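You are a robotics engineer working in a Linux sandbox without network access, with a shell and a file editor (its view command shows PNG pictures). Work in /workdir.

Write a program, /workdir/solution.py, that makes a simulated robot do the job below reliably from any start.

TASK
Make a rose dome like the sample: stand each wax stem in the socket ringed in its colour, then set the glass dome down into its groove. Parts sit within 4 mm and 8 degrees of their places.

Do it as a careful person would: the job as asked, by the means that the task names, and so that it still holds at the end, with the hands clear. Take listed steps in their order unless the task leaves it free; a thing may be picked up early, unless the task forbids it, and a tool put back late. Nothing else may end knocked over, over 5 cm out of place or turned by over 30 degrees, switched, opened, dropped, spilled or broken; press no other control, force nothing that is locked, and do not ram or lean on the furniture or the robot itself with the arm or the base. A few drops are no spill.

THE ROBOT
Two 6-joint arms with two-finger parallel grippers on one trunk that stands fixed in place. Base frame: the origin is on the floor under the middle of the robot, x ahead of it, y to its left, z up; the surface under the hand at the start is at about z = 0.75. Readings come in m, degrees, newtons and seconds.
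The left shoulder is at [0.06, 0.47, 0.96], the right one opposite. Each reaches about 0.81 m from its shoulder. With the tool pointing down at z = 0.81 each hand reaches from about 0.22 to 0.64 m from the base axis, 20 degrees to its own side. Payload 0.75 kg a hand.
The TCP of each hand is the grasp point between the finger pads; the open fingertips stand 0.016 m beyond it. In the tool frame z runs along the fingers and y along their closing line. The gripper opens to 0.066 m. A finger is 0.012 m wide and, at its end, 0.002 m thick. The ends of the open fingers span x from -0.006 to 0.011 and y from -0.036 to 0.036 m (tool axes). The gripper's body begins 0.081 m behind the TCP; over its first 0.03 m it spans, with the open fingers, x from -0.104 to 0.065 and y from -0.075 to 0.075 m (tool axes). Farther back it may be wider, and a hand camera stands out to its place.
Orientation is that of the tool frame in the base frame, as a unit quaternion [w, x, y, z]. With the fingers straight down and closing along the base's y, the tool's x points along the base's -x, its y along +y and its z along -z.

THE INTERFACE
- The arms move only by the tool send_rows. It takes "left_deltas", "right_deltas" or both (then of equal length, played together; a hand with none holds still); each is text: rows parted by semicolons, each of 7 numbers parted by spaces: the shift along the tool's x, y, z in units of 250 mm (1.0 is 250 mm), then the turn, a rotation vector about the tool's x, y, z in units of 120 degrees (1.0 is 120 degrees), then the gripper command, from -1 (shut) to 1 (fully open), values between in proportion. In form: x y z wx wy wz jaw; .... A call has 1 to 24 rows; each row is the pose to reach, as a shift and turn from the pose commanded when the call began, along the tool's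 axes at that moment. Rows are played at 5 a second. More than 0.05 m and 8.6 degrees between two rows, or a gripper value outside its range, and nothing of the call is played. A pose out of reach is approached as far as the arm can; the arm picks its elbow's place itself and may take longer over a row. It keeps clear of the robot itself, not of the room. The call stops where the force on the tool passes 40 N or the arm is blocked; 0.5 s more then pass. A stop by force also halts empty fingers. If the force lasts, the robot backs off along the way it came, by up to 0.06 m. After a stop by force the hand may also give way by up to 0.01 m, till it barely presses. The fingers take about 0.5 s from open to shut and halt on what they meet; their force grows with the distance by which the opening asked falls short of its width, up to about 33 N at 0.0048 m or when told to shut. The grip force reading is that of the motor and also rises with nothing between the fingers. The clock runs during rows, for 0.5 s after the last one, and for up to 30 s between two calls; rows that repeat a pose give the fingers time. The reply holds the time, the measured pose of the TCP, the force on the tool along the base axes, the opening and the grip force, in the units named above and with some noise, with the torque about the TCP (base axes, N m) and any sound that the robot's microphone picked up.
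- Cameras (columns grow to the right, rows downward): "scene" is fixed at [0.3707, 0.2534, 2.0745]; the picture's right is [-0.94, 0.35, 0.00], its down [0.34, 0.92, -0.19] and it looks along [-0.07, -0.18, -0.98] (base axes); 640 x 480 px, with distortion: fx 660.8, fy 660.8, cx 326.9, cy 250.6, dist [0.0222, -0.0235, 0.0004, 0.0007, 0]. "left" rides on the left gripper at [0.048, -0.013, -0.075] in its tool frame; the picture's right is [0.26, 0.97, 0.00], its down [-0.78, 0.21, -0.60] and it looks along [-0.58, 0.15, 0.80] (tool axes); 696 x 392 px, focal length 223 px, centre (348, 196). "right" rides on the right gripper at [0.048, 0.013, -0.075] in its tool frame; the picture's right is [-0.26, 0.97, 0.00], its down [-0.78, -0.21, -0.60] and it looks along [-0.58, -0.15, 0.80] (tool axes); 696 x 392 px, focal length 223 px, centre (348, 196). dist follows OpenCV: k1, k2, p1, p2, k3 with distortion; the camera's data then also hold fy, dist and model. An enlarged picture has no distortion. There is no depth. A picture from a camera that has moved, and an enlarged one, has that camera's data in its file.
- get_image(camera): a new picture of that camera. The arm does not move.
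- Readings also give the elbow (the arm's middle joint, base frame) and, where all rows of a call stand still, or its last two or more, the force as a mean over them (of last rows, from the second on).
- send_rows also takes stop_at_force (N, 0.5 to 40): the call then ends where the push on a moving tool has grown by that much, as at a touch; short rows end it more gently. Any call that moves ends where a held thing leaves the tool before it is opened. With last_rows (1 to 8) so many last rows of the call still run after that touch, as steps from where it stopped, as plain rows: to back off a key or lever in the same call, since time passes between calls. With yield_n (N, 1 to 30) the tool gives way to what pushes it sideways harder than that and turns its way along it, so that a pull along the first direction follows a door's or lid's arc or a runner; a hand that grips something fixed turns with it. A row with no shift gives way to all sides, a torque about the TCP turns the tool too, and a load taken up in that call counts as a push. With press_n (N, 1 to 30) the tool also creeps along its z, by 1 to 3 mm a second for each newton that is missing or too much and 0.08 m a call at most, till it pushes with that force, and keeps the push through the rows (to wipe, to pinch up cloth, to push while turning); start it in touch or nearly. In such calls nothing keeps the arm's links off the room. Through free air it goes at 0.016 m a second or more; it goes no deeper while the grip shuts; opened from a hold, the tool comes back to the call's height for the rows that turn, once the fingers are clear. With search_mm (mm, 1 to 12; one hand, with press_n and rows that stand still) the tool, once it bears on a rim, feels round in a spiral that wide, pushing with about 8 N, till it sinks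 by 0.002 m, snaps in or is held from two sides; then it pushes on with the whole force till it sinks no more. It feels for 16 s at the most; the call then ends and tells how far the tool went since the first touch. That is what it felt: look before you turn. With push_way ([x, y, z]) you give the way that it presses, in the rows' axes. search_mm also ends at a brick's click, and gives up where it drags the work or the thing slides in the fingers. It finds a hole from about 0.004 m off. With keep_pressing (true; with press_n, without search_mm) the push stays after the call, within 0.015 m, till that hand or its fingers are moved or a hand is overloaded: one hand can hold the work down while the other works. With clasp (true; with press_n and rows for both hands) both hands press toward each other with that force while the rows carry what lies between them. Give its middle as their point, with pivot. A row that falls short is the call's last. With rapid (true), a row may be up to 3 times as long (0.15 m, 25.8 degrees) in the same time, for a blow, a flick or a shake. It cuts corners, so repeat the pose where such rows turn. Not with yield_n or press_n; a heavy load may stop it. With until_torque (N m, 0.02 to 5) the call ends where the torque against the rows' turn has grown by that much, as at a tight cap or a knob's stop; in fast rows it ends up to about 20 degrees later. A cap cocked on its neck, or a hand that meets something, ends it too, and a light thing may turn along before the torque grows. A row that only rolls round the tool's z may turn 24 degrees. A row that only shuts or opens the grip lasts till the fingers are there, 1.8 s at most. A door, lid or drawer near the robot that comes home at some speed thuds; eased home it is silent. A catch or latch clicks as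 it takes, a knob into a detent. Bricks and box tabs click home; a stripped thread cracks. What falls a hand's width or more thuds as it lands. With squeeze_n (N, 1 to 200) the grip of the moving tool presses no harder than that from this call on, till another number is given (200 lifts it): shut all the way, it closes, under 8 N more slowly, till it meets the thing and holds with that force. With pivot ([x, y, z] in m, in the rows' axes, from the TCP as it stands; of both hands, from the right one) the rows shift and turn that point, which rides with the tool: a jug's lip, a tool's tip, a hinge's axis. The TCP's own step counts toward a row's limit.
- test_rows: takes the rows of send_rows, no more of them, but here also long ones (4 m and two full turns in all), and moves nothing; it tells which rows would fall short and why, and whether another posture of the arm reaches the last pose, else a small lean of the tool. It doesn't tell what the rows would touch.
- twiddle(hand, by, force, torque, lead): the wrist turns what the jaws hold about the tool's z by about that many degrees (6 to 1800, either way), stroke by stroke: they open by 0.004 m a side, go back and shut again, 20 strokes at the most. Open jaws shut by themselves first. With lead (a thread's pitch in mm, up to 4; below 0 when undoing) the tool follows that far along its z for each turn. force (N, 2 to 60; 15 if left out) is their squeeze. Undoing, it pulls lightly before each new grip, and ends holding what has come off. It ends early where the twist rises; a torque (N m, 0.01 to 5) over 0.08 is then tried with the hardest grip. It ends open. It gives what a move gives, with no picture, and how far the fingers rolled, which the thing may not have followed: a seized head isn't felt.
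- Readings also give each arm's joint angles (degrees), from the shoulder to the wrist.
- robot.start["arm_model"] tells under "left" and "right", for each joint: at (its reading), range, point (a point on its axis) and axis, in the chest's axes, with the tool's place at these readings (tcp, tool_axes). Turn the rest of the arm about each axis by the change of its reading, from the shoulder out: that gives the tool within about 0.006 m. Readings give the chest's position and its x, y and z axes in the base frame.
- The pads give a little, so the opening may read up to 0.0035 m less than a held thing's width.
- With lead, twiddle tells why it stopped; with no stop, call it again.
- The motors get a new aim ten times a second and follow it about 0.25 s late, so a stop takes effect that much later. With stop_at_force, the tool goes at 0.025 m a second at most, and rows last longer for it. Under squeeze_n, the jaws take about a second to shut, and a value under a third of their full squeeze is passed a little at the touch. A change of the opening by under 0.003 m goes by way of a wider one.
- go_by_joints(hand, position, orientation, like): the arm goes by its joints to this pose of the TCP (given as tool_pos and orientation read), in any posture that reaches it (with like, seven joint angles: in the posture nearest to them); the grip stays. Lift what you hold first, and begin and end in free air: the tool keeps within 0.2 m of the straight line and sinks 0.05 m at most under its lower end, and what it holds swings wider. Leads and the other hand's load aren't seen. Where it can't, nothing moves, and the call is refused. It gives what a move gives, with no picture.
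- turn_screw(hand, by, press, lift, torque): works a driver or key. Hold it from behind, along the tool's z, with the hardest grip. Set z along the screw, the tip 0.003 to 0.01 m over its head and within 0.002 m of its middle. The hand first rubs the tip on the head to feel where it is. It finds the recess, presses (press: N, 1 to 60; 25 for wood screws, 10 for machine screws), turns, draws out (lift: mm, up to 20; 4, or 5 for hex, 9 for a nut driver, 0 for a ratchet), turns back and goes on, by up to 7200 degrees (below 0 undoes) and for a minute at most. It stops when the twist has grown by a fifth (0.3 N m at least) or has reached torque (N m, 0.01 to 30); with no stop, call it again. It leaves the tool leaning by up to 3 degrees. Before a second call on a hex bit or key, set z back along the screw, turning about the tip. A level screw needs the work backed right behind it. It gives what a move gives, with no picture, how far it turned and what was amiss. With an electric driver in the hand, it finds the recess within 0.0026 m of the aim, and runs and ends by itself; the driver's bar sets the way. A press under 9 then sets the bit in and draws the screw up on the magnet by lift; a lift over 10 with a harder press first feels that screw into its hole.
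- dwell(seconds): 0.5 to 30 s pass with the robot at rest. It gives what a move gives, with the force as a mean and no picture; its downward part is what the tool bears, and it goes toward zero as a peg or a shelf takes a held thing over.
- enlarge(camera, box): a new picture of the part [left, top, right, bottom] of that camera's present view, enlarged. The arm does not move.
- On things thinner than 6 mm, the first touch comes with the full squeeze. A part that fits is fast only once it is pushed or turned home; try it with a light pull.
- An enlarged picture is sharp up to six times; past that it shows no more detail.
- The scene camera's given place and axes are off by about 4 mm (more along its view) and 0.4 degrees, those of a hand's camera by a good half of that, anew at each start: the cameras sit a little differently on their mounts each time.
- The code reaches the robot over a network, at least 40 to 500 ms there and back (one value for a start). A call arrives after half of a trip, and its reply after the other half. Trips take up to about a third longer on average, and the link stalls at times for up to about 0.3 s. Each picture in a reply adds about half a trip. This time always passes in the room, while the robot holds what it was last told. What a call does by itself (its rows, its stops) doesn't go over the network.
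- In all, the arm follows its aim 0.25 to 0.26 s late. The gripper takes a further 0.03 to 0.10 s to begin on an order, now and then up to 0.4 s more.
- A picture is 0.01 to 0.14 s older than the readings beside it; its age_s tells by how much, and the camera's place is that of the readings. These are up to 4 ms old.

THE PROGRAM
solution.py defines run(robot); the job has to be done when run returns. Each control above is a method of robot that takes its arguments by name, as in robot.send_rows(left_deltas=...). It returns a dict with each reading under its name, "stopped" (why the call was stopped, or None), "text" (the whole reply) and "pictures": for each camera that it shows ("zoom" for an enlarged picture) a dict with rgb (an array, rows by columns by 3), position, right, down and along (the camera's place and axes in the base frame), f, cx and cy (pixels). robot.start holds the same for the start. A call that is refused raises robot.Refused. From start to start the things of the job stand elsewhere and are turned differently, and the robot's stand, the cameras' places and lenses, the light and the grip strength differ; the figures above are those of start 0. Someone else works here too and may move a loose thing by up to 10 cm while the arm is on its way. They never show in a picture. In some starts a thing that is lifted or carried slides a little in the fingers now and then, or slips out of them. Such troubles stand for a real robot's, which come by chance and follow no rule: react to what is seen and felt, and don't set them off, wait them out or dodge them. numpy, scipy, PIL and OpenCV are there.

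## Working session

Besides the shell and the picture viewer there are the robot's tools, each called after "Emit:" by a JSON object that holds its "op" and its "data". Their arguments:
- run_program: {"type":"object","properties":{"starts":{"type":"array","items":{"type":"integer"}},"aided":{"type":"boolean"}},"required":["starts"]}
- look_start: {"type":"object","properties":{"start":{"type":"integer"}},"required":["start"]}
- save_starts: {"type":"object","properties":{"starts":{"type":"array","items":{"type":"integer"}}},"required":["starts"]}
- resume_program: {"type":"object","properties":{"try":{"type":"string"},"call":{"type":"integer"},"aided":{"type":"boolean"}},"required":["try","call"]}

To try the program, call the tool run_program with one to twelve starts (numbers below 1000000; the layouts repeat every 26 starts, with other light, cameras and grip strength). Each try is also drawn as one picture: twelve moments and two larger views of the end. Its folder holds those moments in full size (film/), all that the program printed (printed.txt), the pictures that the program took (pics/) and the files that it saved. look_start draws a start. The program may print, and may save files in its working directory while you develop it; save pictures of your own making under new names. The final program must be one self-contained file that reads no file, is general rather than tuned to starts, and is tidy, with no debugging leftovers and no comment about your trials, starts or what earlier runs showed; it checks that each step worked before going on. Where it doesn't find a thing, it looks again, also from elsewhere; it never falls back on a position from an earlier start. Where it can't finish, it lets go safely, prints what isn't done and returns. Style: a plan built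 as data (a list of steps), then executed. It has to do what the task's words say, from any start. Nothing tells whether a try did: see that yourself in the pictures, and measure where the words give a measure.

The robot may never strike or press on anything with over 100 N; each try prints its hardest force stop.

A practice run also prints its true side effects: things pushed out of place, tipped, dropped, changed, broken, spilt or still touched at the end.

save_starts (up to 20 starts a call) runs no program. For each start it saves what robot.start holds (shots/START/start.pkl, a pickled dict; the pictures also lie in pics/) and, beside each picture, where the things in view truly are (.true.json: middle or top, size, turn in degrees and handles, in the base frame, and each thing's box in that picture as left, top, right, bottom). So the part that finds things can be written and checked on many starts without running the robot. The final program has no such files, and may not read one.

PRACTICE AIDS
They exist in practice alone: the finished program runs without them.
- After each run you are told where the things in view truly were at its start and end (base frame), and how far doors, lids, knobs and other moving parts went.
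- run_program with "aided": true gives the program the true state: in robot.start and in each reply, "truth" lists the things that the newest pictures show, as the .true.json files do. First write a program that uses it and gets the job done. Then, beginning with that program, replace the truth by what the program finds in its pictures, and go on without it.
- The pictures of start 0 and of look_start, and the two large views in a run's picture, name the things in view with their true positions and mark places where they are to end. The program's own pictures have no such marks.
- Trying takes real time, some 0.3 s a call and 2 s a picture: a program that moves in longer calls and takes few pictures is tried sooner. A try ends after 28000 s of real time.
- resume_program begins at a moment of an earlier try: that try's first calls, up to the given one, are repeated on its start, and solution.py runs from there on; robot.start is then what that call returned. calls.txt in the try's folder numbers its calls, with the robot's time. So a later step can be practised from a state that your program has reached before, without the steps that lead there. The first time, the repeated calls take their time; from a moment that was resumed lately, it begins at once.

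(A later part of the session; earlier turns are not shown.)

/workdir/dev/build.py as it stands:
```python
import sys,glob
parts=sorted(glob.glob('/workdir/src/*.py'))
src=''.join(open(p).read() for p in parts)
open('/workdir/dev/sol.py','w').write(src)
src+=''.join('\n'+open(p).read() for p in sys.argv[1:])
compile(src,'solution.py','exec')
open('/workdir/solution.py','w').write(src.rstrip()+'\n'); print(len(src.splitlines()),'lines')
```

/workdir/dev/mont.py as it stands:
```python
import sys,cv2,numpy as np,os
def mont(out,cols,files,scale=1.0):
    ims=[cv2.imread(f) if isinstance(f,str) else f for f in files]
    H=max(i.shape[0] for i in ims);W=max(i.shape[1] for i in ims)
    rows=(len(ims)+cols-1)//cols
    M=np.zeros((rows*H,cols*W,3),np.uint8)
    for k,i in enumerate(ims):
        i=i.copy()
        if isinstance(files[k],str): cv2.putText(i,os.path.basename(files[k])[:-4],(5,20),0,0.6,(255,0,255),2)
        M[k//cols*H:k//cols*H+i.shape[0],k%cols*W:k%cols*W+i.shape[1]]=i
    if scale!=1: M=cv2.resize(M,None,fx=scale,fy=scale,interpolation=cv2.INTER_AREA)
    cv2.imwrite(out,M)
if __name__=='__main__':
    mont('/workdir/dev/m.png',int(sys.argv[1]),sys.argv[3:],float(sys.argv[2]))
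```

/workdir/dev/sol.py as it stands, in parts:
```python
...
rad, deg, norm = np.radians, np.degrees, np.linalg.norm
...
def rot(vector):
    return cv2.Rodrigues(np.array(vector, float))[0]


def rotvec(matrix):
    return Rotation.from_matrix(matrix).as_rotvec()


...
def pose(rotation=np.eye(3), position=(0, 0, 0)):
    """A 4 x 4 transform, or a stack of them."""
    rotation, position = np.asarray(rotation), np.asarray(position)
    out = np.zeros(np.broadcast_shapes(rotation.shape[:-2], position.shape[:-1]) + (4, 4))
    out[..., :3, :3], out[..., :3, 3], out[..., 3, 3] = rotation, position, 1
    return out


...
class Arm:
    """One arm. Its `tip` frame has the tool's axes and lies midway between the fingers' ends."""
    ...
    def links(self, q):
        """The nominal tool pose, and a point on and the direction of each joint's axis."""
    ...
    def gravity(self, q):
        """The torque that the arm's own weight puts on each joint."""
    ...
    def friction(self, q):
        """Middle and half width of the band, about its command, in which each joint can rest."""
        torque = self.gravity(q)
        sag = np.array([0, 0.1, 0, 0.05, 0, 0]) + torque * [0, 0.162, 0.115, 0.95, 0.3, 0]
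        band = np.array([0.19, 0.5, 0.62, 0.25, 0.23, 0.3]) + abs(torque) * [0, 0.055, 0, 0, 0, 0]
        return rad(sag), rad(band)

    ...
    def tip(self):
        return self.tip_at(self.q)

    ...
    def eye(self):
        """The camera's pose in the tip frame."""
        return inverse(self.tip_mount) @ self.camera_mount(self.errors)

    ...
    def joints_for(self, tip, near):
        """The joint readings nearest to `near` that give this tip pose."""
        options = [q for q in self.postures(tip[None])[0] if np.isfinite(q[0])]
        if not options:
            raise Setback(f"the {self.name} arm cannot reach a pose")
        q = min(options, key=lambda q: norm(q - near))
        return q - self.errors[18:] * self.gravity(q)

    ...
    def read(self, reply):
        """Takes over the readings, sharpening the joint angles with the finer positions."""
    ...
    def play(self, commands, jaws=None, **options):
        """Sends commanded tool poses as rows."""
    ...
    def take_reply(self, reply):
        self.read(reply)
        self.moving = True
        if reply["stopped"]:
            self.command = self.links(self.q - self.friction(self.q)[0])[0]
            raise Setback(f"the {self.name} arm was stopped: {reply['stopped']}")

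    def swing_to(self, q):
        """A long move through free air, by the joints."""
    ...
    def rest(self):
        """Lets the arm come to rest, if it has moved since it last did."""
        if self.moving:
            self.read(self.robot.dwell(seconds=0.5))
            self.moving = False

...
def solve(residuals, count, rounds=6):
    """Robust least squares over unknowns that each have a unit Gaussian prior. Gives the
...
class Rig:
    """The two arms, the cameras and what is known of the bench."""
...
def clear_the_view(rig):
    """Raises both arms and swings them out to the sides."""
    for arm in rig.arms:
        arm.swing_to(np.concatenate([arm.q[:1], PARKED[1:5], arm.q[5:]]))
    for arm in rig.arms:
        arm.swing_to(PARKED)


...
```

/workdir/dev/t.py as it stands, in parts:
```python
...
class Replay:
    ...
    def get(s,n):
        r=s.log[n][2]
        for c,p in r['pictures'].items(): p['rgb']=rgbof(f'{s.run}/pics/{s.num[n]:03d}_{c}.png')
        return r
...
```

View /workdir/dev/m.png

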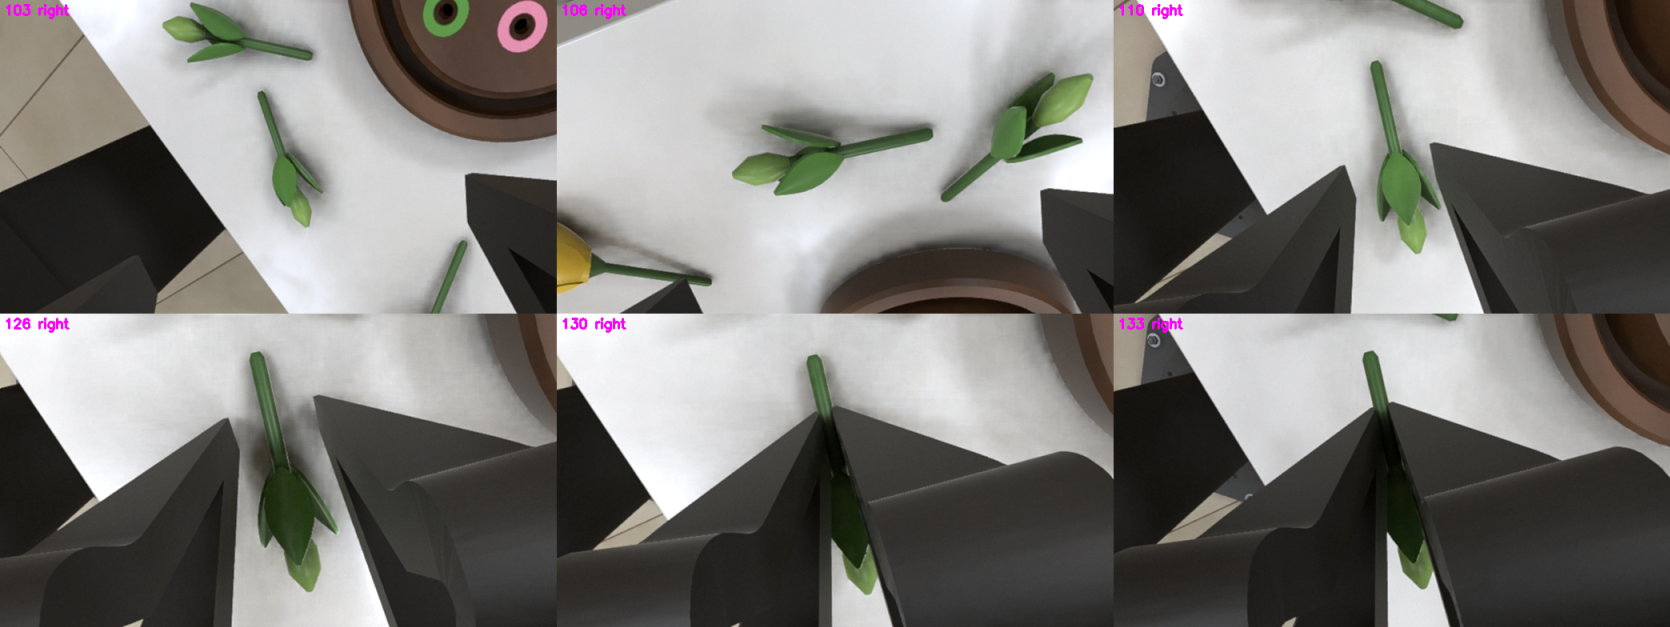

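```bash
cd /workdir && cat > dev/x_fric.py <<'E'
def run(robot):
    rig=Rig(robot); clear_the_view(rig)
    arm=rig.arms[1]; k=int(abs(robot.start['left_tool_pos'][0])*1e4)%2
    recs=[]
    for q0 in (rad([63,30,86,-95,47,132]),rad([40,5,115,12,41,100])):
        arm.swing_to((arm.q+q0)/2); arm.swing_to(q0); arm.rest()
        c=q0-arm.friction(q0)[0]
        def go(cs,tag):
            arm.play([arm.links(x)[0] for x in cs]); a=arm.q.copy(); t=SPY.t
            if tag!='ramp': arm.rest()
            recs.append((tag,np.array(cs),a,arm.q.copy(),t))
        go([c],'start')
        x=0
        for tgt in 1.3,-1.3,1.3:
            for v in np.arange(x,tgt,0.08*np.sign(tgt-x))[1:]: go([c+rad(v)],'ramp')
            x=tgt
        rnd=np.random.default_rng(int(abs(robot.start['left_tool_pos'][0])*1e4))
        cur=c+rad(x)
        for i in range(36):
            n=(1,3,8)[i%3]; sag,band=arm.friction(arm.q)
            gap=rad(rnd.normal(size=6)*(.15,.4)[i%2])
            new=arm.q+gap-sag+np.sign(gap)*band*rnd.uniform(.5,1.1,6)
            go(list(np.linspace(cur,new,n+1)[1:]),'step%d'%n); cur=new
    _pk.dump(recs,open('recs.pkl','wb'))
E
python3 dev/build.py dev/x_fric.py dev/hook.py
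```

```text
1489 lines
```

Emit:
{"op": "run_program", "data": {"starts": [0,1,2]}}

```text
start 0: the program ran to its end; ended at 343 s after 318 calls; force stops 0; side effects: none; picture: runs/009_start0/film.png
truly, at the start (base frame, m): yellow wax rose stem middle [0.356, -0.127, 0.759], turned -51.0 degrees; pink wax rose stem middle [0.541, 0.234, 0.759], turned -103.0 degrees; red wax rose stem middle [0.315, 0.259, 0.758], turned -53.0 degrees; green leaf sprig middle [0.308, 0.124, 0.756], turned -14.0 degrees; green leaf sprig middle [0.334, -0.032, 0.756], turned -17.0 degrees; green leaf sprig middle [0.345, 0.019, 0.756], turned 133.0 degrees; glass dome middle [0.491, -0.17, 0.833], turned 146.0 degrees; walnut plinth middle [0.445, -0.02, 0.764], turned -90.0 degrees; finished sample middle [0.439, -0.365, 0.838], turned -90.0 degrees; drying block middle [0.41, 0.175, 0.762], turned -90.0 degrees; warming plate cord middle [0.649, -0.24, 0.757]
truly, at the end (base frame, m): yellow wax rose stem middle [0.356, -0.127, 0.759], turned -51.0 degrees; pink wax rose stem middle [0.541, 0.234, 0.759], turned -103.0 degrees; red wax rose stem middle [0.315, 0.259, 0.758], turned -53.0 degrees; green leaf sprig middle [0.308, 0.124, 0.756], turned -14.0 degrees; green leaf sprig middle [0.334, -0.032, 0.756], turned -17.0 degrees; green leaf sprig middle [0.345, 0.019, 0.756], turned 133.0 degrees; glass dome middle [0.491, -0.17, 0.833], turned 146.0 degrees; finished sample middle [0.439, -0.365, 0.838], turned -90.0 degrees; walnut plinth middle [0.445, -0.02, 0.764], turned -90.0 degrees; warming plate cord middle [0.649, -0.24, 0.757]; drying block middle [0.41, 0.175, 0.762], turned -90.0 degrees
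truly, parts that move: dial turns from 0 (shut) to 355 (open) degrees: 0 at the start, 0 to 0 on the way, 0 at the end; fan button slides from 0 (shut) to 2 (open) mm: -0 at the start, -0 to -0 on the way, -0 at the end; fan rotor turns from 0 (shut) to 360 (open) degrees: 0 at the start, 0 to 0 on the way, 0 at the end; top drawer unit drawer slides from 0 (shut) to 535 (open) mm: 0 at the start, 0 to 0 on the way, 0 at the end
real 247 s, cpu 1 s

start 1: the program ran to its end; ended at 331 s after 318 calls; force stops 0; side effects: none; picture: runs/009_start1/film.png
truly, at the start (base frame, m): yellow wax rose stem middle [0.458, 0.083, 0.759], turned -1.0 degrees; pink wax rose stem middle [0.281, 0.015, 0.759], turned -67.0 degrees; red wax rose stem middle [0.525, 0.021, 0.759], turned 15.0 degrees; green leaf sprig middle [0.261, 0.15, 0.756], turned -38.0 degrees; green leaf sprig middle [0.459, 0.136, 0.756], turned 138.0 degrees; green leaf sprig middle [0.435, 0.362, 0.756], turned 152.0 degrees; glass dome middle [0.491, -0.226, 0.833], turned -95.0 degrees; drying block middle [0.36, 0.175, 0.762], turned -90.0 degrees; walnut plinth middle [0.395, -0.02, 0.764], turned -90.0 degrees; finished sample middle [0.389, -0.365, 0.838], turned -90.0 degrees; warming plate middle [0.688, 0.263, 0.804], turned -88.0 degrees; fan button middle [0.704, 0.041, 0.779], slid to -0.0 (shut 0.0, open 0.002); warming plate cord middle [0.599, -0.24, 0.757]; blue hand fan middle [0.725, 0.047, 0.768], turned -74.0 degrees; fan rotor middle [0.773, 0.061, 0.768], turned to 0.0 degrees (shut 0.0, open 360.0)
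truly, at the end (base frame, m): yellow wax rose stem middle [0.458, 0.083, 0.759], turned -1.0 degrees; pink wax rose stem middle [0.281, 0.015, 0.759], turned -67.0 degrees; red wax rose stem middle [0.525, 0.021, 0.759], turned 15.0 degrees; green leaf sprig middle [0.261, 0.15, 0.756], turned -38.0 degrees; green leaf sprig middle [0.459, 0.136, 0.756], turned 138.0 degrees; green leaf sprig middle [0.435, 0.362, 0.756], turned 152.0 degrees; glass dome middle [0.491, -0.226, 0.833], turned -95.0 degrees; finished sample middle [0.389, -0.365, 0.838], turned -90.0 degrees; walnut plinth middle [0.395, -0.02, 0.764], turned -90.0 degrees; warming plate cord middle [0.599, -0.24, 0.757]; drying block middle [0.36, 0.175, 0.762], turned -90.0 degrees
truly, parts that move: fan button slides from 0 (shut) to 2 (open) mm: -0 at the start, -0 to -0 on the way, -0 at the end; fan rotor turns from 0 (shut) to 360 (open) degrees: 0 at the start, 0 to 0 on the way, 0 at the end; dial turns from 0 (shut) to 355 (open) degrees: 0 at the start, 0 to 0 on the way, 0 at the end; top drawer unit drawer slides from 0 (shut) to 535 (open) mm: 0 at the start, 0 to 0 on the way, 0 at the end
real 240 s, cpu 1 s

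start 2: the program ran to its end; ended at 324 s after 318 calls; force stops 0; side effects: none; picture: runs/009_start2/film.png
truly, at the start (base frame, m): yellow wax rose stem middle [0.428, 0.423, 0.759], turned 109.0 degrees; pink wax rose stem middle [0.546, 0.33, 0.759], turned 17.0 degrees; red wax rose stem middle [0.591, 0.387, 0.759], turned -110.0 degrees; green leaf sprig middle [0.607, 0.183, 0.756], turned -172.0 degrees; green leaf sprig middle [0.34, 0.248, 0.756], turned 5.0 degrees; green leaf sprig middle [0.601, 0.254, 0.756], turned 96.0 degrees; glass dome middle [0.465, -0.086, 0.833], turned -143.0 degrees; drying block middle [0.46, 0.275, 0.762], turned -90.0 degrees; walnut plinth middle [0.495, 0.08, 0.764], turned -90.0 degrees; finished sample middle [0.489, -0.265, 0.838], turned -90.0 degrees
truly, at the end (base frame, m): yellow wax rose stem middle [0.428, 0.423, 0.759], turned 109.0 degrees; pink wax rose stem middle [0.546, 0.33, 0.759], turned 17.0 degrees; red wax rose stem middle [0.591, 0.387, 0.759], turned -110.0 degrees; green leaf sprig middle [0.607, 0.183, 0.756], turned -172.0 degrees; green leaf sprig middle [0.34, 0.248, 0.756], turned 5.0 degrees; green leaf sprig middle [0.601, 0.254, 0.756], turned 96.0 degrees; glass dome middle [0.465, -0.086, 0.833], turned -143.0 degrees; finished sample middle [0.489, -0.265, 0.838], turned -90.0 degrees; walnut plinth middle [0.495, 0.08, 0.764], turned -90.0 degrees; warming plate cord middle [0.699, -0.14, 0.757]
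truly, parts that move: dial turns from 0 (shut) to 355 (open) degrees: 0 at the start, 0 to 0 on the way, 0 at the end; top drawer unit drawer slides from 0 (shut) to 535 (open) mm: 0 at the start, 0 to 0 on the way, 0 at the end
real 231 s, cpu 1 s
```

```bash
cd /workdir && cat > dev/f1.py <<'E'
import pickle,numpy as np,cv2
np.set_printoptions(precision=2,suppress=True,linewidth=200)
W,H=270,270
im=np.full((H*3,W*6,3),255,np.uint8)
for r,s in enumerate((0,1,2)):
    recs=pickle.load(open(f'runs/009_start{s}/recs.pkl','rb'))
    half=len(recs)//2
    for p,part in enumerate((recs[:half],recs[half:])):
        c0=part[0][1][-1]
        C=np.degrees(np.array([x[1][-1] for x in part if x[0]=='ramp'])-c0); Q=np.degrees(np.array([x[3] for x in part if x[0]=='ramp'])-c0)
        for j in range(6):
            o=np.array([j*W+W//2,r*H+H//2])
            cv2.rectangle(im,(j*W,r*H),(j*W+W,r*H+H),(0,0,0)); cv2.line(im,tuple(o-[130,-130]),tuple(o+[130,-130]),(200,200,200))
            pts=(o+np.stack([C[:,j],-Q[:,j]],1)*95).astype(np.int32)
            cv2.polylines(im,[pts],False,((255,0,0),(0,0,255))[p],1,cv2.LINE_AA)
cv2.imwrite('dev/m.png',im)
E
python3 dev/f1.py
```

```text
(no output)
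```

View /workdir/dev/m.png

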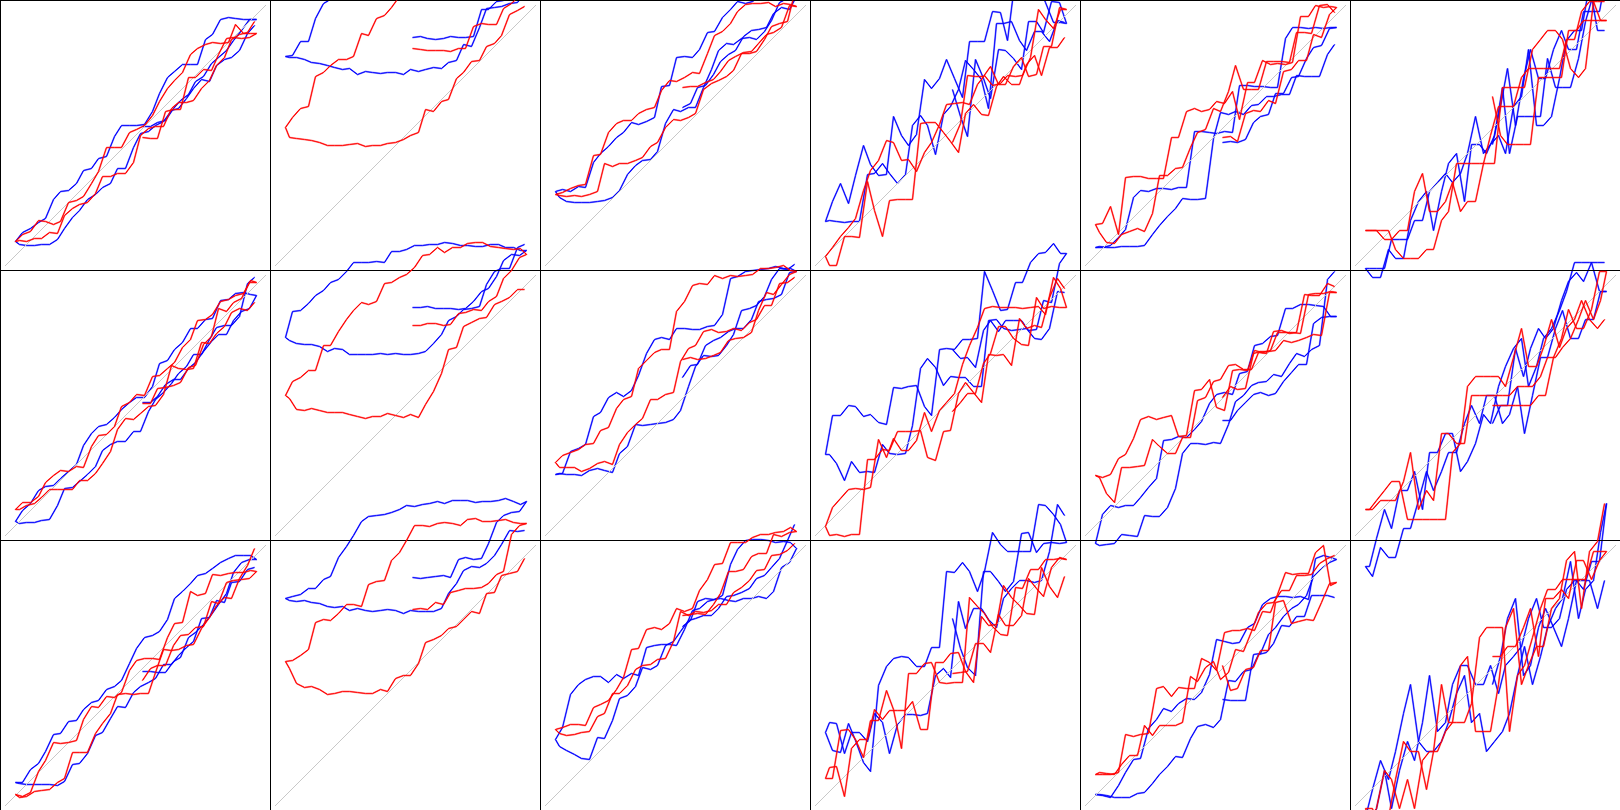

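```bash
cd /workdir && cat > dev/f2.py <<'E'
exec(open('/workdir/dev/t.py').read())
np.set_printoptions(precision=2,sign=' ',floatmode='fixed')
s=sys.argv[1]
r=Replay(f'runs/009_start{s}'); a=Arm(r,'right')
recs=pickle.load(open(f'runs/009_start{s}/recs.pkl','rb'))
for tag,cs,q1,q2,t in recs[int(sys.argv[2]):int(sys.argv[3])]:
    C=a.links(cs[-1])[0]; T=a.links(q2)[0]
    print(tag,'%.1f'%t,deg(q2-cs[-1]),'tcp',1000*(T-C)[:3,3],'rot',deg(rotvec(C[:3,:3].T@T[:3,:3])), 'creep',deg(q2-q1) if tag!='ramp' else '')
E
python3 dev/f2.py 0 22 48; python3 dev/f2.py 0 82 94; python3 - <<'E'
import pickle
L,N=pickle.load(open('/workdir/runs/009_start0/log.pkl','rb'))
print(L[30][1]); print(L[30][2]['text'])
E
```

```text
ramp 33.8 [ 0.24  0.91  0.58  0.87  0.31 -0.32] tcp [ -2.42  -1.31 -15.05] rot [ 1.04  1.15 -0.91] creep 
ramp 34.6 [ 0.27  0.98  0.64  0.94  0.28 -0.24] tcp [ -2.78  -1.18 -16.43] rot [ 1.08  1.30 -0.88] creep 
ramp 35.6 [ 0.08  1.04  0.75  0.33 -0.16  0.14] tcp [ -1.60  -0.72 -16.97] rot [ 0.69  1.30 -0.98] creep 
ramp 36.6 [ 0.16  1.13  0.74  0.71 -0.08 -0.38] tcp [ -2.25  -0.73 -18.54] rot [ 0.89  1.52 -1.31] creep 
ramp 37.4 [ 0.24  1.21  0.74  0.80  0.01 -0.30] tcp [ -2.80  -0.43 -19.51] rot [ 0.95  1.58 -1.25] creep 
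ramp 38.2 [ 0.25  1.29  0.67  0.57  0.09 -0.22] tcp [ -2.57   0.00 -19.28] rot [ 0.88  1.42 -1.34] creep 
ramp 39.0 [ 0.27  1.35  0.74  0.64  0.18 -0.14] tcp [ -2.69  -0.38 -20.39] rot [ 1.02  1.48 -1.30] creep 
ramp 39.9 [ 0.18  1.45  0.64  0.73  0.26 -0.46] tcp [ -1.68  -0.96 -20.87] rot [ 1.20  1.45 -1.54] creep 
ramp 40.9 [ 0.07  1.50  0.63  0.21 -0.15  0.32] tcp [ -1.02   0.23 -20.72] rot [ 0.76  1.44 -1.11] creep 
ramp 41.7 [ 0.01  1.57  0.73  0.50 -0.06 -0.10] tcp [ -0.65  -0.92 -22.64] rot [ 1.07  1.61 -1.44] creep 
ramp 42.5 [ 0.08  1.61  0.79  0.77 -0.00 -0.22] tcp [ -1.26  -1.06 -24.10] rot [ 1.23  1.80 -1.47] creep 
ramp 43.4 [ 0.16  1.69  0.58  0.66  0.08 -0.04] tcp [ -1.40   0.07 -23.18] rot [ 1.12  1.64 -1.29] creep 
ramp 44.2 [ 0.24  1.74  0.65  0.63  0.18  0.04] tcp [ -2.02   0.31 -24.00] rot [ 1.14  1.66 -1.33] creep 
ramp 45.1 [ 0.21  1.83  0.40  0.80  0.25 -0.48] tcp [ -1.33   0.50 -23.49] rot [ 1.24  1.61 -1.60] creep 
ramp 45.9 [ 0.08  1.87  0.44  0.30 -0.25  0.10] tcp [ -0.66   1.60 -23.77] rot [ 0.77  1.69 -1.38] creep 
ramp 46.8 [ 0.13  1.94  0.49  0.27 -0.17  0.08] tcp [ -1.05   1.80 -24.68] rot [ 0.80  1.71 -1.52] creep 
ramp 47.6 [ 0.10  1.99  0.59  0.46 -0.11 -0.14] tcp [ -0.87   1.01 -26.25] rot [ 1.02  1.85 -1.71] creep 
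ramp 48.4 [ 0.17  2.06  0.57  0.74 -0.02 -0.46] tcp [ -1.30   1.07 -27.36] rot [ 1.17  1.99 -1.89] creep 
ramp 49.2 [ 0.10  2.10  0.60  0.20  0.06  0.02] tcp [ -0.52   0.97 -26.66] rot [ 1.05  1.68 -1.81] creep 
ramp 50.1 [ 0.12  2.21  0.58  0.28  0.10  0.00] tcp [ -0.51   1.07 -27.86] rot [ 1.14  1.75 -1.84] creep 
ramp 50.9 [ 0.18  2.21  0.59  0.47  0.19 -0.12] tcp [ -0.94   1.05 -28.34] rot [ 1.25  1.83 -1.85] creep 
ramp 51.8 [ 0.18  2.25  0.57  0.75  0.20 -0.44] tcp [ -0.91   0.88 -29.18] rot [ 1.39  1.99 -1.99] creep 
ramp 52.8 [ 0.06  2.17  0.39  0.51 -0.05 -0.36] tcp [  0.06   1.54 -26.87] rot [ 1.09  1.85 -1.85] creep 
ramp 53.6 [ 0.10  2.00  0.48  0.29 -0.06 -0.18] tcp [ -0.35   1.73 -25.29] rot [ 0.91  1.70 -1.77] creep 
ramp 54.4 [ 0.11  2.08  0.51  0.59 -0.06 -0.40] tcp [ -0.50   1.57 -26.99] rot [ 1.08  1.94 -1.86] creep 
ramp 55.3 [ 0.15  2.02  0.61  0.48 -0.00 -0.32] tcp [ -0.86   1.51 -26.76] rot [ 1.04  1.88 -1.89] creep 
step3 86.5 [ 0.20  0.29  0.78  0.14 -0.44  0.42] tcp [-3.11  0.46 -9.28] rot [-0.03  1.01 -0.34] creep [-0.01  0.00 -0.01 -0.00 -0.00  0.00]
step8 89.8 [-0.03  2.14  0.00  0.66  0.13 -0.33] tcp [  1.08   0.47 -23.41] rot [ 1.26  1.45 -1.48] creep [ 0.01 -0.02  0.01  0.00  0.02  0.00]
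step1 91.8 [-0.09  0.41  0.72  0.45  0.16 -0.16] tcp [ -0.05  -3.33 -10.10] rot [ 0.83  0.77 -0.68] creep [ 0.02  0.04 -0.02 -0.21 -0.02  0.00]
step3 94.1 [ 0.09  1.80  0.35  0.41 -0.18 -0.14] tcp [ -0.86   1.11 -22.24] rot [ 0.77  1.58 -1.48] creep [-0.00 -0.02  0.02  0.01  0.02  0.00]
step8 97.5 [ 0.18  1.99  0.22  0.31 -0.30  0.21] tcp [ -1.36   2.68 -23.10] rot [ 0.58  1.66 -1.27] creep [ 0.00 -0.04  0.04  0.01  0.00  0.00]
step1 99.4 [ 0.16  1.85  0.30  0.25 -0.29 -0.04] tcp [ -1.34   2.23 -22.01] rot [ 0.56  1.58 -1.51] creep [-0.00 -0.03  0.02  0.01 -0.01  0.00]
step3 101.8 [ 0.12  0.59  0.02  0.37 -0.13 -0.04] tcp [-1.06  1.15 -7.21] rot [ 0.19  0.67 -0.28] creep [-0.05  0.02  0.04 -0.02  0.02  0.00]
step8 105.1 [-0.16  1.74  0.80  0.49 -0.15 -0.25] tcp [  0.62  -1.99 -24.75] rot [ 1.17  1.77 -1.79] creep [-0.00 -0.03 -0.04 -0.01  0.00  0.00]
step1 107.2 [-0.01  1.77  0.44  0.02 -0.20  0.44] tcp [ -0.06   0.74 -21.36] rot [ 0.62  1.40 -1.20] creep [ 0.03 -0.15  0.10  0.00 -0.08 -0.10]
step3 109.5 [-0.25  1.95  0.96  0.17 -0.47 -0.07] tcp [  0.96  -1.48 -27.43] rot [ 0.96  1.98 -2.08] creep [ 0.00 -0.05 -0.01 -0.01 -0.01  0.00]
step8 112.9 [-0.08  0.18  0.84  0.30 -0.20  0.12] tcp [-0.79 -2.63 -8.61] rot [ 0.44  0.86 -0.43] creep [ 0.00  0.02 -0.04  0.02  0.00  0.00]
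step1 114.8 [-0.14  0.72  0.19  0.35 -0.33 -0.19] tcp [ 0.67 -0.50 -9.92] rot [ 0.38  0.89 -0.61] creep [ 0.05 -0.02  0.11  0.00  0.10  0.00]
{'right_deltas': '-0.006205 0.001353 0.001054 -0.000747 -0.000855 0.000037 1.000000'}
t: 33.0
left_tool_pos: [0.2377, 0.5961, 1.136]
left_orientation: [-0.001, -0.301, 0.953, 0.002]
left_ft_force: [0.1, -0.3, -1.1]
left_wrist_torque: [0.08, 0.02, 0.02]
left_opening: 0.066
left_finger_force: 0.1
left_joint angles: [-35.1, -24.8, 0.0, 99.6, -0.3, 105.2, -0.1]
left_elbow: [0.001, 0.4289, 1.2569]
right_tool_pos: [0.4514, -0.0016, 0.9975]
right_orientation: [0.582, 0.037, 0.794, 0.172]
right_ft_force: [-2.6, -3.8, 0.1]
right_wrist_torque: [0.04, -0.01, -0.12]
right_opening: 0.066
right_finger_force: 0.0
right_joint angles: [64.2, 30.4, 0.0, 87.0, -93.8, 48.2, 132.5]
right_elbow: [0.148, -0.2869, 1.189]
right joints allow a turn about the tool's z of: [40.0, -300.0]
chest position: [0.0001, 0.0002, 0.96]
chest axes: [[1.0, 0.0, 0.0], [0.0, 1.0, 0.0], [0.0, 0.0, 1.0]]
```

```bash
cd /workdir && cat > dev/x_fric.py <<'E'
def run(robot):
    rig=Rig(robot); clear_the_view(rig)
    arm=rig.arms[1]
    recs=[]
    q0=rad([63,30,86,-95,47,132])
    arm.swing_to((arm.q+q0)/2); arm.swing_to(q0); arm.rest()
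    c=q0-arm.friction(q0)[0]
    def joints(aim):
        command=arm.links(aim)[0]; x,y,z,w=Rotation.from_matrix(command[:3,:3]).as_quat().tolist()
        r=robot.go_by_joints(hand=arm.name,position=command[:3,3].tolist(),orientation=[w,x,y,z],like=np.insert(deg(aim),2,0).tolist())
        arm.command=command; arm.take_reply(r)
    for mode in 'joints','repeat','fine':
        x=0; last=c
        joints(c)
        for tgt in 1.3,-1.3,1.3:
            for v in np.arange(x,tgt,0.08*np.sign(tgt-x))[1:]:
                n=c+rad(v)
                if mode=='joints': joints(n)
                elif mode=='repeat': arm.play([arm.links(n)[0]]*4)
                else: arm.play([arm.links(k)[0] for k in np.linspace(last,n,5)[1:]])
                last=n
                recs.append((mode,n-c,arm.q-c,SPY.t,SPY.last['right_ft_force'],SPY.last['right_wrist_torque']))
            x=tgt
    _pk.dump(recs,open('recs.pkl','wb'))
E
python3 dev/build.py dev/x_fric.py dev/hook.py
```

```text
1489 lines
```

Emit:
{"op": "run_program", "data": {"starts": [0], "aided": true}}

```text
start 0: the program ran to its end; ended at 312 s after 250 calls; force stops 0; side effects: none; picture: runs/010_start0/film.png
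truly, at the start (base frame, m): yellow wax rose stem middle [0.356, -0.127, 0.759], turned -51.0 degrees; pink wax rose stem middle [0.541, 0.234, 0.759], turned -103.0 degrees; red wax rose stem middle [0.315, 0.259, 0.758], turned -53.0 degrees; green leaf sprig middle [0.308, 0.124, 0.756], turned -14.0 degrees; green leaf sprig middle [0.334, -0.032, 0.756], turned -17.0 degrees; green leaf sprig middle [0.345, 0.019, 0.756], turned 133.0 degrees; glass dome middle [0.491, -0.17, 0.833], turned 146.0 degrees; walnut plinth middle [0.445, -0.02, 0.764], turned -90.0 degrees; finished sample middle [0.439, -0.365, 0.838], turned -90.0 degrees; drying block middle [0.41, 0.175, 0.762], turned -90.0 degrees; warming plate cord middle [0.649, -0.24, 0.757]
truly, at the end (base frame, m): yellow wax rose stem middle [0.356, -0.127, 0.759], turned -51.0 degrees; pink wax rose stem middle [0.541, 0.234, 0.759], turned -103.0 degrees; red wax rose stem middle [0.315, 0.259, 0.758], turned -53.0 degrees; green leaf sprig middle [0.308, 0.124, 0.756], turned -14.0 degrees; green leaf sprig middle [0.334, -0.032, 0.756], turned -17.0 degrees; green leaf sprig middle [0.345, 0.019, 0.756], turned 133.0 degrees; glass dome middle [0.491, -0.17, 0.833], turned 146.0 degrees; walnut plinth middle [0.445, -0.02, 0.764], turned -90.0 degrees; drying block middle [0.41, 0.175, 0.762], turned -90.0 degrees; fan button middle [0.754, 0.041, 0.779], slid to -0.0 (shut 0.0, open 0.002); warming plate cord middle [0.649, -0.24, 0.757]; blue hand fan middle [0.775, 0.047, 0.768], turned -74.0 degrees; finished sample middle [0.439, -0.365, 0.838], turned -90.0 degrees; warming plate middle [0.738, 0.263, 0.804], turned -88.0 degrees
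truly, parts that move: dial turns from 0 (shut) to 355 (open) degrees: 0 at the start, 0 to 0 on the way, 0 at the end; fan button slides from 0 (shut) to 2 (open) mm: -0 at the start, -0 to -0 on the way, -0 at the end; fan rotor turns from 0 (shut) to 360 (open) degrees: 0 at the start, 0 to 0 on the way, 0 at the end
real 234 s, cpu 1 s
```

```bash
cd /workdir && cat > dev/f1.py <<'E'
import pickle,numpy as np,cv2
np.set_printoptions(precision=2,suppress=True,linewidth=200)
W,H=270,270
im=np.full((H*3,W*6,3),255,np.uint8)
recs=pickle.load(open(f'runs/010_start0/recs.pkl','rb'))
for r,m in enumerate(('joints','repeat','fine')):
        C=np.degrees([x[1] for x in recs if x[0]==m]); Q=np.degrees([x[2] for x in recs if x[0]==m]); print(m,np.diff([x[3] for x in recs if x[0]==m]).mean())
        Q[:,1]-=1
        for j in range(6):
            o=np.array([j*W+W//2,r*H+H//2])
            cv2.rectangle(im,(j*W,r*H),(j*W+W,r*H+H),(0,0,0)); cv2.line(im,tuple(o-[130,-130]),tuple(o+[130,-130]),(200,200,200))
            pts=(o+np.stack([C[:,j],-Q[:,j]],1)*90).astype(np.int32)
            cv2.polylines(im,[pts],False,(255,0,0),1,cv2.LINE_AA)
cv2.imwrite('dev/m.png',im)
E
python3 dev/f1.py
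```

```text
joints 0.8354430379746836
repeat 1.4303797468354431
fine 1.4354430379746836
```

View /workdir/dev/m.png

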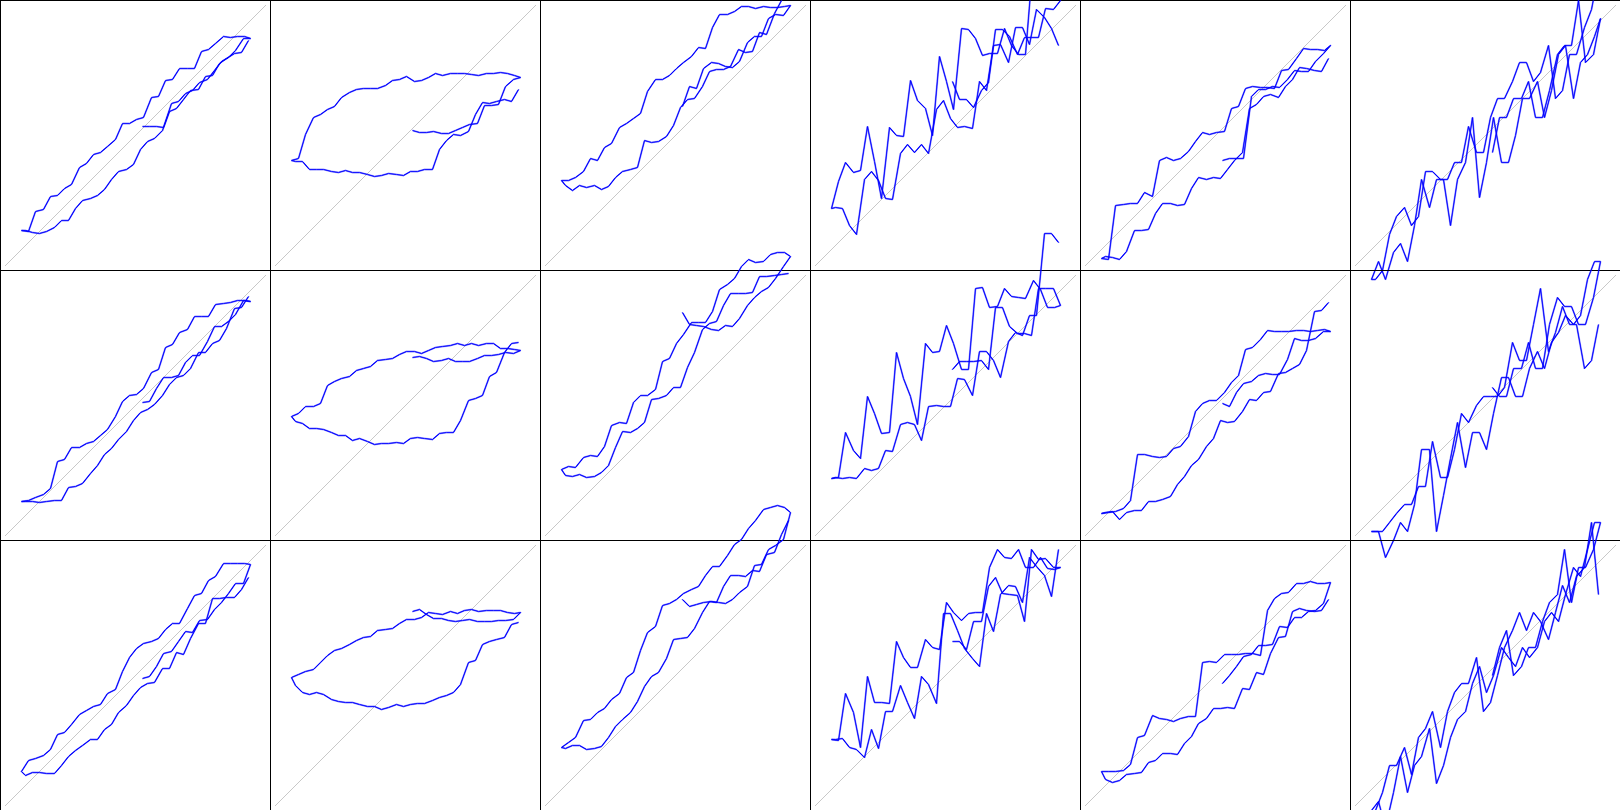

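```bash
cd /workdir && cat > dev/f2.py <<'E'
exec(open('/workdir/dev/t.py').read())
np.set_printoptions(precision=2,sign=' ',floatmode='fixed')
r=Replay('runs/010_start0'); a=Arm(r,'right')
for name,kw,x in r.log[24:58]:
    q=rad(np.delete(x['right_joint angles'],2)); T=a.links(q)[0]; w,*v=x['right_orientation']; R=Rotation.from_quat([*v,w]).as_matrix()
    c=np.delete(kw['like'],2)
    print(deg(q),deg(q)-c,1000*(T[:3,3]-x['right_tool_pos']),deg(rotvec(T[:3,:3].T@R)),x['right_ft_force'],x['right_wrist_torque'])
print(x['text'][-300:])
E
python3 dev/f2.py
```

```text
[ 64.10  30.30  87.00 -94.00  48.10 133.30] [-0.18  0.34  0.13  0.21 -0.26  0.02] [-0.16  0.16  0.50] [ 0.12  0.00  0.01] [0.6, 0.8, 1.6] [-0.01, -0.1, 0.0]
[ 64.10  30.30  87.00 -93.80  48.00 133.10] [-0.12  0.40  0.19  0.47 -0.30 -0.12] [-0.05  0.23  0.61] [ 0.21 -0.02  0.03] [-0.9, -1.5, 1.2] [-0.04, -0.07, 0.03]
[ 64.10  30.40  87.00 -93.70  48.00 132.90] [-0.04  0.58  0.27  0.65 -0.22 -0.24] [-0.05  0.28 -0.36] [-0.02 -0.09  0.06] [-0.3, -1.1, 0.4] [-0.04, -0.09, -0.07]
[ 64.10  30.40  87.00 -93.70  48.00 132.80] [ 0.04  0.66  0.35  0.73 -0.14 -0.26] [-0.05  0.28 -0.26] [ 0.07 -0.09  0.09] [-2.6, -5.6, 0.3] [0.02, 0.0, 0.13]
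[ 64.10  30.40  87.00 -93.50  48.00 132.40] [ 0.12  0.74  0.43  1.01 -0.06 -0.58] [-0.03  0.35 -0.32] [ 0.11 -0.13  0.13] [-1.9, -6.1, -0.2] [-0.05, -0.05, 0.02]
[ 64.00  30.40  87.00 -94.60  47.90 133.00] [ 0.10  0.82  0.51 -0.01 -0.08  0.10] [ 0.17  0.03 -0.43] [ 0.01 -0.10  0.01] [0.0, 0.6, 0.7] [-0.03, -0.03, -0.21]
[ 63.90  30.40  87.00 -94.60  47.80 132.90] [ 0.08  0.90  0.59  0.07 -0.10  0.08] [ 0.47 -0.16 -0.46] [-0.08 -0.12 -0.01] [-0.4, -0.7, -0.5] [-0.04, -0.11, -0.19]
[ 63.90  30.40  87.00 -94.50  47.80 132.50] [ 0.16  0.98  0.67  0.25 -0.02 -0.24] [ 0.24 -0.07 -0.29] [ 0.01 -0.09  0.10] [-0.7, -1.4, -1.0] [-0.05, -0.12, -0.12]
[ 63.80  30.40  87.00 -94.30  47.60 132.20] [ 0.14  1.06  0.75  0.53 -0.14 -0.46] [-0.64  0.31 -0.62] [ 0.01 -0.13  0.10] [-1.3, -1.7, -1.3] [-0.05, -0.09, -0.17]
[ 63.70  30.40  86.90 -94.60  47.60 132.60] [ 0.12  1.14  0.73  0.31 -0.06  0.02] [ 0.43 -0.04 -0.15] [-0.05 -0.12  0.01] [-0.7, -0.8, -0.4] [-0.03, -0.06, -0.11]
[ 63.70  30.40  86.90 -94.60  47.60 132.40] [ 0.20  1.22  0.81  0.39  0.02 -0.10] [ 0.43 -0.04 -0.15] [-0.00 -0.03  0.05] [-1.4, -1.3, -2.9] [0.0, -0.1, -0.08]
[ 63.60  30.40  86.80 -94.60  47.60 132.40] [ 0.18  1.30  0.79  0.47  0.10 -0.02] [ 0.09 -0.03 -0.67] [-0.01 -0.13  0.03] [-1.6, -2.9, -2.3] [-0.01, -0.06, -0.19]
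[ 63.60  30.40  86.60 -94.40  47.60 132.00] [ 0.26  1.38  0.67  0.75  0.18 -0.34] [-0.08 -0.17 -0.66] [-0.10 -0.11  0.05] [-1.8, -3.0, -1.9] [-0.05, -0.1, -0.14]
[ 63.40  30.30  86.60 -94.30  47.40 131.70] [ 0.14  1.36  0.75  0.93  0.06 -0.56] [ 0.16 -0.33 -0.11] [ 0.06 -0.03  0.04] [-1.1, -1.1, -3.4] [-0.07, -0.15, -0.16]
[ 63.40  30.30  86.50 -94.30  47.40 131.70] [ 0.22  1.44  0.73  1.01  0.14 -0.48] [ 0.10 -0.34 -0.32] [-0.01 -0.12  0.02] [-2.7, -2.1, -1.4] [0.0, 0.03, -0.14]
[ 63.20  30.30  86.40 -95.20  47.10 132.20] [ 0.10  1.52  0.71  0.19 -0.08  0.10] [ 0.04  0.07 -0.28] [ 0.03 -0.14 -0.02] [0.6, 1.7, -2.5] [-0.04, -0.05, -0.22]
[ 63.20  30.30  86.30 -94.90  47.10 131.70] [ 0.18  1.60  0.69  0.57  0.00 -0.32] [-0.21  0.32  0.53] [ 0.08 -0.01 -0.01] [-0.9, -1.8, -3.5] [-0.08, -0.16, -0.16]
[ 63.10  30.30  86.30 -94.60  47.10 131.30] [ 0.16  1.68  0.77  0.95  0.08 -0.64] [ 0.21 -0.51 -0.36] [-0.14 -0.12  0.00] [-0.4, -0.6, -2.9] [-0.06, -0.14, -0.12]
[ 63.10  30.30  86.20 -95.50  47.10 132.20] [ 0.24  1.76  0.75  0.13  0.16  0.34] [ 0.34 -0.12 -0.02] [ 0.05  0.01  0.06] [0.8, 1.6, -1.2] [0.03, 0.08, 0.05]
[ 62.90  30.30  86.20 -95.20  47.00 131.70] [ 0.12  1.84  0.83  0.51  0.14 -0.08] [ 0.57 -0.26 -0.63] [-0.07 -0.07  0.08] [-0.4, 0.4, -2.6] [-0.03, -0.09, -0.09]
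[ 62.90  30.20  86.10 -95.10  46.90 131.50] [ 0.20  1.82  0.81  0.69  0.12 -0.20] [-0.27  0.05 -0.15] [-0.04 -0.06 -0.02] [-0.4, 0.3, -3.1] [-0.05, -0.15, -0.16]
[ 62.80  30.20  85.80 -94.90  46.80 131.00] [ 0.18  1.90  0.59  0.97  0.10 -0.62] [ 0.21  0.17  0.24] [ 0.05 -0.04  0.03] [-0.3, -0.8, -3.4] [-0.05, -0.16, -0.12]
[ 62.80  30.20  85.80 -95.50  46.80 131.50] [ 0.26  1.98  0.67  0.45  0.18 -0.04] [-0.11  0.03 -0.19] [ 0.03 -0.02  0.11] [0.0, 0.4, -2.6] [0.02, 0.06, 0.04]
[ 62.70  30.20  85.70 -95.50  46.80 131.50] [ 0.24  2.06  0.65  0.53  0.26  0.04] [-0.05  0.30  0.00] [-0.05 -0.08 -0.00] [-0.8, 0.1, -3.4] [-0.01, -0.01, -0.05]
[ 62.60  30.20  85.70 -95.40  46.80 131.20] [ 0.22  2.14  0.73  0.71  0.34 -0.18] [ 0.34 -0.32 -0.63] [-0.06 -0.03 -0.02] [0.4, 0.2, -4.2] [-0.01, -0.1, -0.1]
[ 62.50  30.10  85.50 -96.20  46.40 131.50] [ 0.20  2.12  0.61 -0.01  0.02  0.20] [-0.43  0.32  0.01] [ 0.08 -0.07  0.03] [2.9, 4.6, -3.2] [0.01, -0.03, -0.19]
[ 62.40  30.00  85.40 -95.80  46.40 131.00] [ 0.18  2.10  0.59  0.47  0.10 -0.22] [ 0.08  0.37  0.36] [ 0.14 -0.01  0.05] [1.4, 2.4, -4.1] [-0.03, -0.11, -0.14]
[ 62.30  30.00  85.30 -95.40  46.30 130.60] [ 0.16  2.18  0.57  0.95  0.08 -0.54] [ 0.31  0.00 -0.28] [-0.07 -0.03  0.01] [1.0, 1.1, -4.1] [-0.04, -0.13, -0.12]
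[ 62.30  29.90  85.30 -95.90  46.30 130.80] [ 0.24  2.16  0.65  0.53  0.16 -0.26] [ 0.21  0.05  0.41] [-0.00  0.01  0.03] [0.2, 2.1, -2.9] [0.01, 0.1, -0.03]
[ 62.20  29.90  85.20 -95.90  46.30 130.70] [ 0.22  2.24  0.63  0.61  0.24 -0.28] [-0.24  0.20 -0.39] [-0.01 -0.08  0.11] [-0.3, 0.3, -4.0] [-0.02, -0.06, -0.07]
[ 62.10  29.70  85.10 -95.80  46.30 130.40] [ 0.20  2.12  0.61  0.79  0.32 -0.50] [ 0.50 -0.24  0.00] [-0.11  0.01 -0.01] [0.9, 2.3, -3.4] [-0.05, -0.13, -0.16]
[ 61.90  29.40  85.10 -96.00  45.70 130.60] [ 0.08  1.90  0.69  0.67 -0.20 -0.22] [ 0.26 -0.32  0.06] [ 0.06 -0.02  0.06] [1.3, 3.7, -1.9] [0.0, -0.03, -0.18]
[ 61.90  29.40  85.10 -96.30  45.70 130.40] [ 0.16  1.98  0.77  0.45 -0.12 -0.34] [ 0.34 -0.31 -0.17] [-0.04 -0.04  0.16] [-0.3, 1.4, -2.7] [-0.01, -0.07, 0.01]
[ 61.90  29.40  85.00 -96.30  45.70 130.40] [ 0.12  1.94  0.63  0.41 -0.16 -0.38] [ 0.47 -0.05  0.04] [ 0.00  0.02  0.09] [0.7, 1.1, -3.1] [-0.02, 0.0, -0.02]
1.1, -3.1]
right_wrist_torque: [-0.02, 0.0, -0.02]
right_opening: 0.066
right_finger_force: 0.2
right_joint angles: [61.9, 29.4, 0.0, 85.0, -96.3, 45.7, 130.4]
right_elbow: [0.1539, -0.294, 1.1919]
chest position: [0.0001, 0.0002, 0.96]
chest axes: [[1.0, 0.0, 0.0], [0.0, 1.0, 0.0], [0.0, 0.0, 1.0]]
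```

```bash
cd /workdir && cat > dev/f3.py <<'E'
exec(open('/workdir/dev/t.py').read())
np.set_printoptions(precision=3,sign=' ',floatmode='fixed')
D=[]
for run in sum((glob.glob('runs/%s*'%p) for p in sys.argv[1:]),[]):
  R=Replay(run)
  for h in 'left','right':
    a=Arm(R,h); cmd=a.command; q0=a.q; kind=None
    for n,(name,kw,r) in enumerate(R.log):
        if name=='go_by_joints' and kw['hand']==h:
            w,x,y,z=kw['orientation']; cmd=pose(Rotation.from_quat([x,y,z,w]).as_matrix(),kw['position']); q0=a.q; kind=0
        if name=='send_rows' and h+'_deltas' in kw:
            row=np.array(kw[h+'_deltas'].split(';')[-1].split(),float); cmd=cmd@pose(rot(row[3:6]*rad(120)),row[:3]*.25); q0=a.q; kind=1
        if r.get('stopped'): break
        if h+'_tool_pos' in r:
            a.read(r)
            if name=='dwell' and kind is not None and a.tip[2,3]>.765:
                try: c=a.joints_for(cmd@a.tip_mount,a.q)
                except Setback: continue
                D.append((np.full(6,kind),deg(a.q-q0),deg(a.q-c),a.gravity(a.q),deg(a.q)/100)); kind=None
D=np.array(D); print(D.shape)
for kind in 0,1:
  for j in range(6):
    k,dq,e,t,q=D[:,:,j].T; m=(k==kind)&(abs(dq)>(1.5,.12)[kind])&(abs(e)<4); s=np.sign(dq)
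    A=np.stack([s*0+1,t,-s,-s*abs(t),q],1)[m]; x=np.linalg.solve(A.T@A+.3*np.eye(5),A.T@e[m]); print(kind,j+1,m.sum(),'c,t,band,band_t,q',x,'rms %.2f'%np.std(A@x-e[m]),'t %.2f..%.2f'%(t[m].min(),t[m].max()))
E
python3 dev/f3.py 008 009
```

```text
(333, 5, 6)
0 1 71 c,t,band,band_t,q [ 0.067  0.000  0.043  0.000 -0.070] rms 0.13 t 0.00..0.00
0 2 80 c,t,band,band_t,q [ 0.122  0.133  0.208  0.079  0.236] rms 0.15 t 1.95..9.22
0 3 69 c,t,band,band_t,q [-0.381  0.204  0.138  0.043  0.097] rms 0.28 t 2.16..3.73
0 4 66 c,t,band,band_t,q [ 0.050  0.705  0.132  0.197 -0.042] rms 0.17 t -0.49..0.51
0 5 66 c,t,band,band_t,q [ 0.009  0.177  0.216 -0.036  0.035] rms 0.20 t -0.52..0.46
0 6 73 c,t,band,band_t,q [-0.050  0.085  0.106 -0.171 -0.045] rms 0.21 t -0.05..0.06
1 1 144 c,t,band,band_t,q [-0.175  0.000  0.100  0.000  0.317] rms 0.11 t 0.00..0.00
1 2 124 c,t,band,band_t,q [-0.136  0.174  0.112  0.085 -0.046] rms 0.11 t 4.29..7.92
1 3 197 c,t,band,band_t,q [-0.131  0.135  0.479 -0.054  0.116] rms 0.19 t 2.22..3.71
1 4 185 c,t,band,band_t,q [ 0.056  0.708  0.032  0.017 -0.023] rms 0.20 t -0.07..0.50
1 5 162 c,t,band,band_t,q [-0.038  0.589  0.108 -0.009  0.293] rms 0.18 t -0.46..0.22
1 6 185 c,t,band,band_t,q [ 0.007  0.047 -0.053 -0.113 -0.069] rms 0.23 t -0.00..0.03
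```

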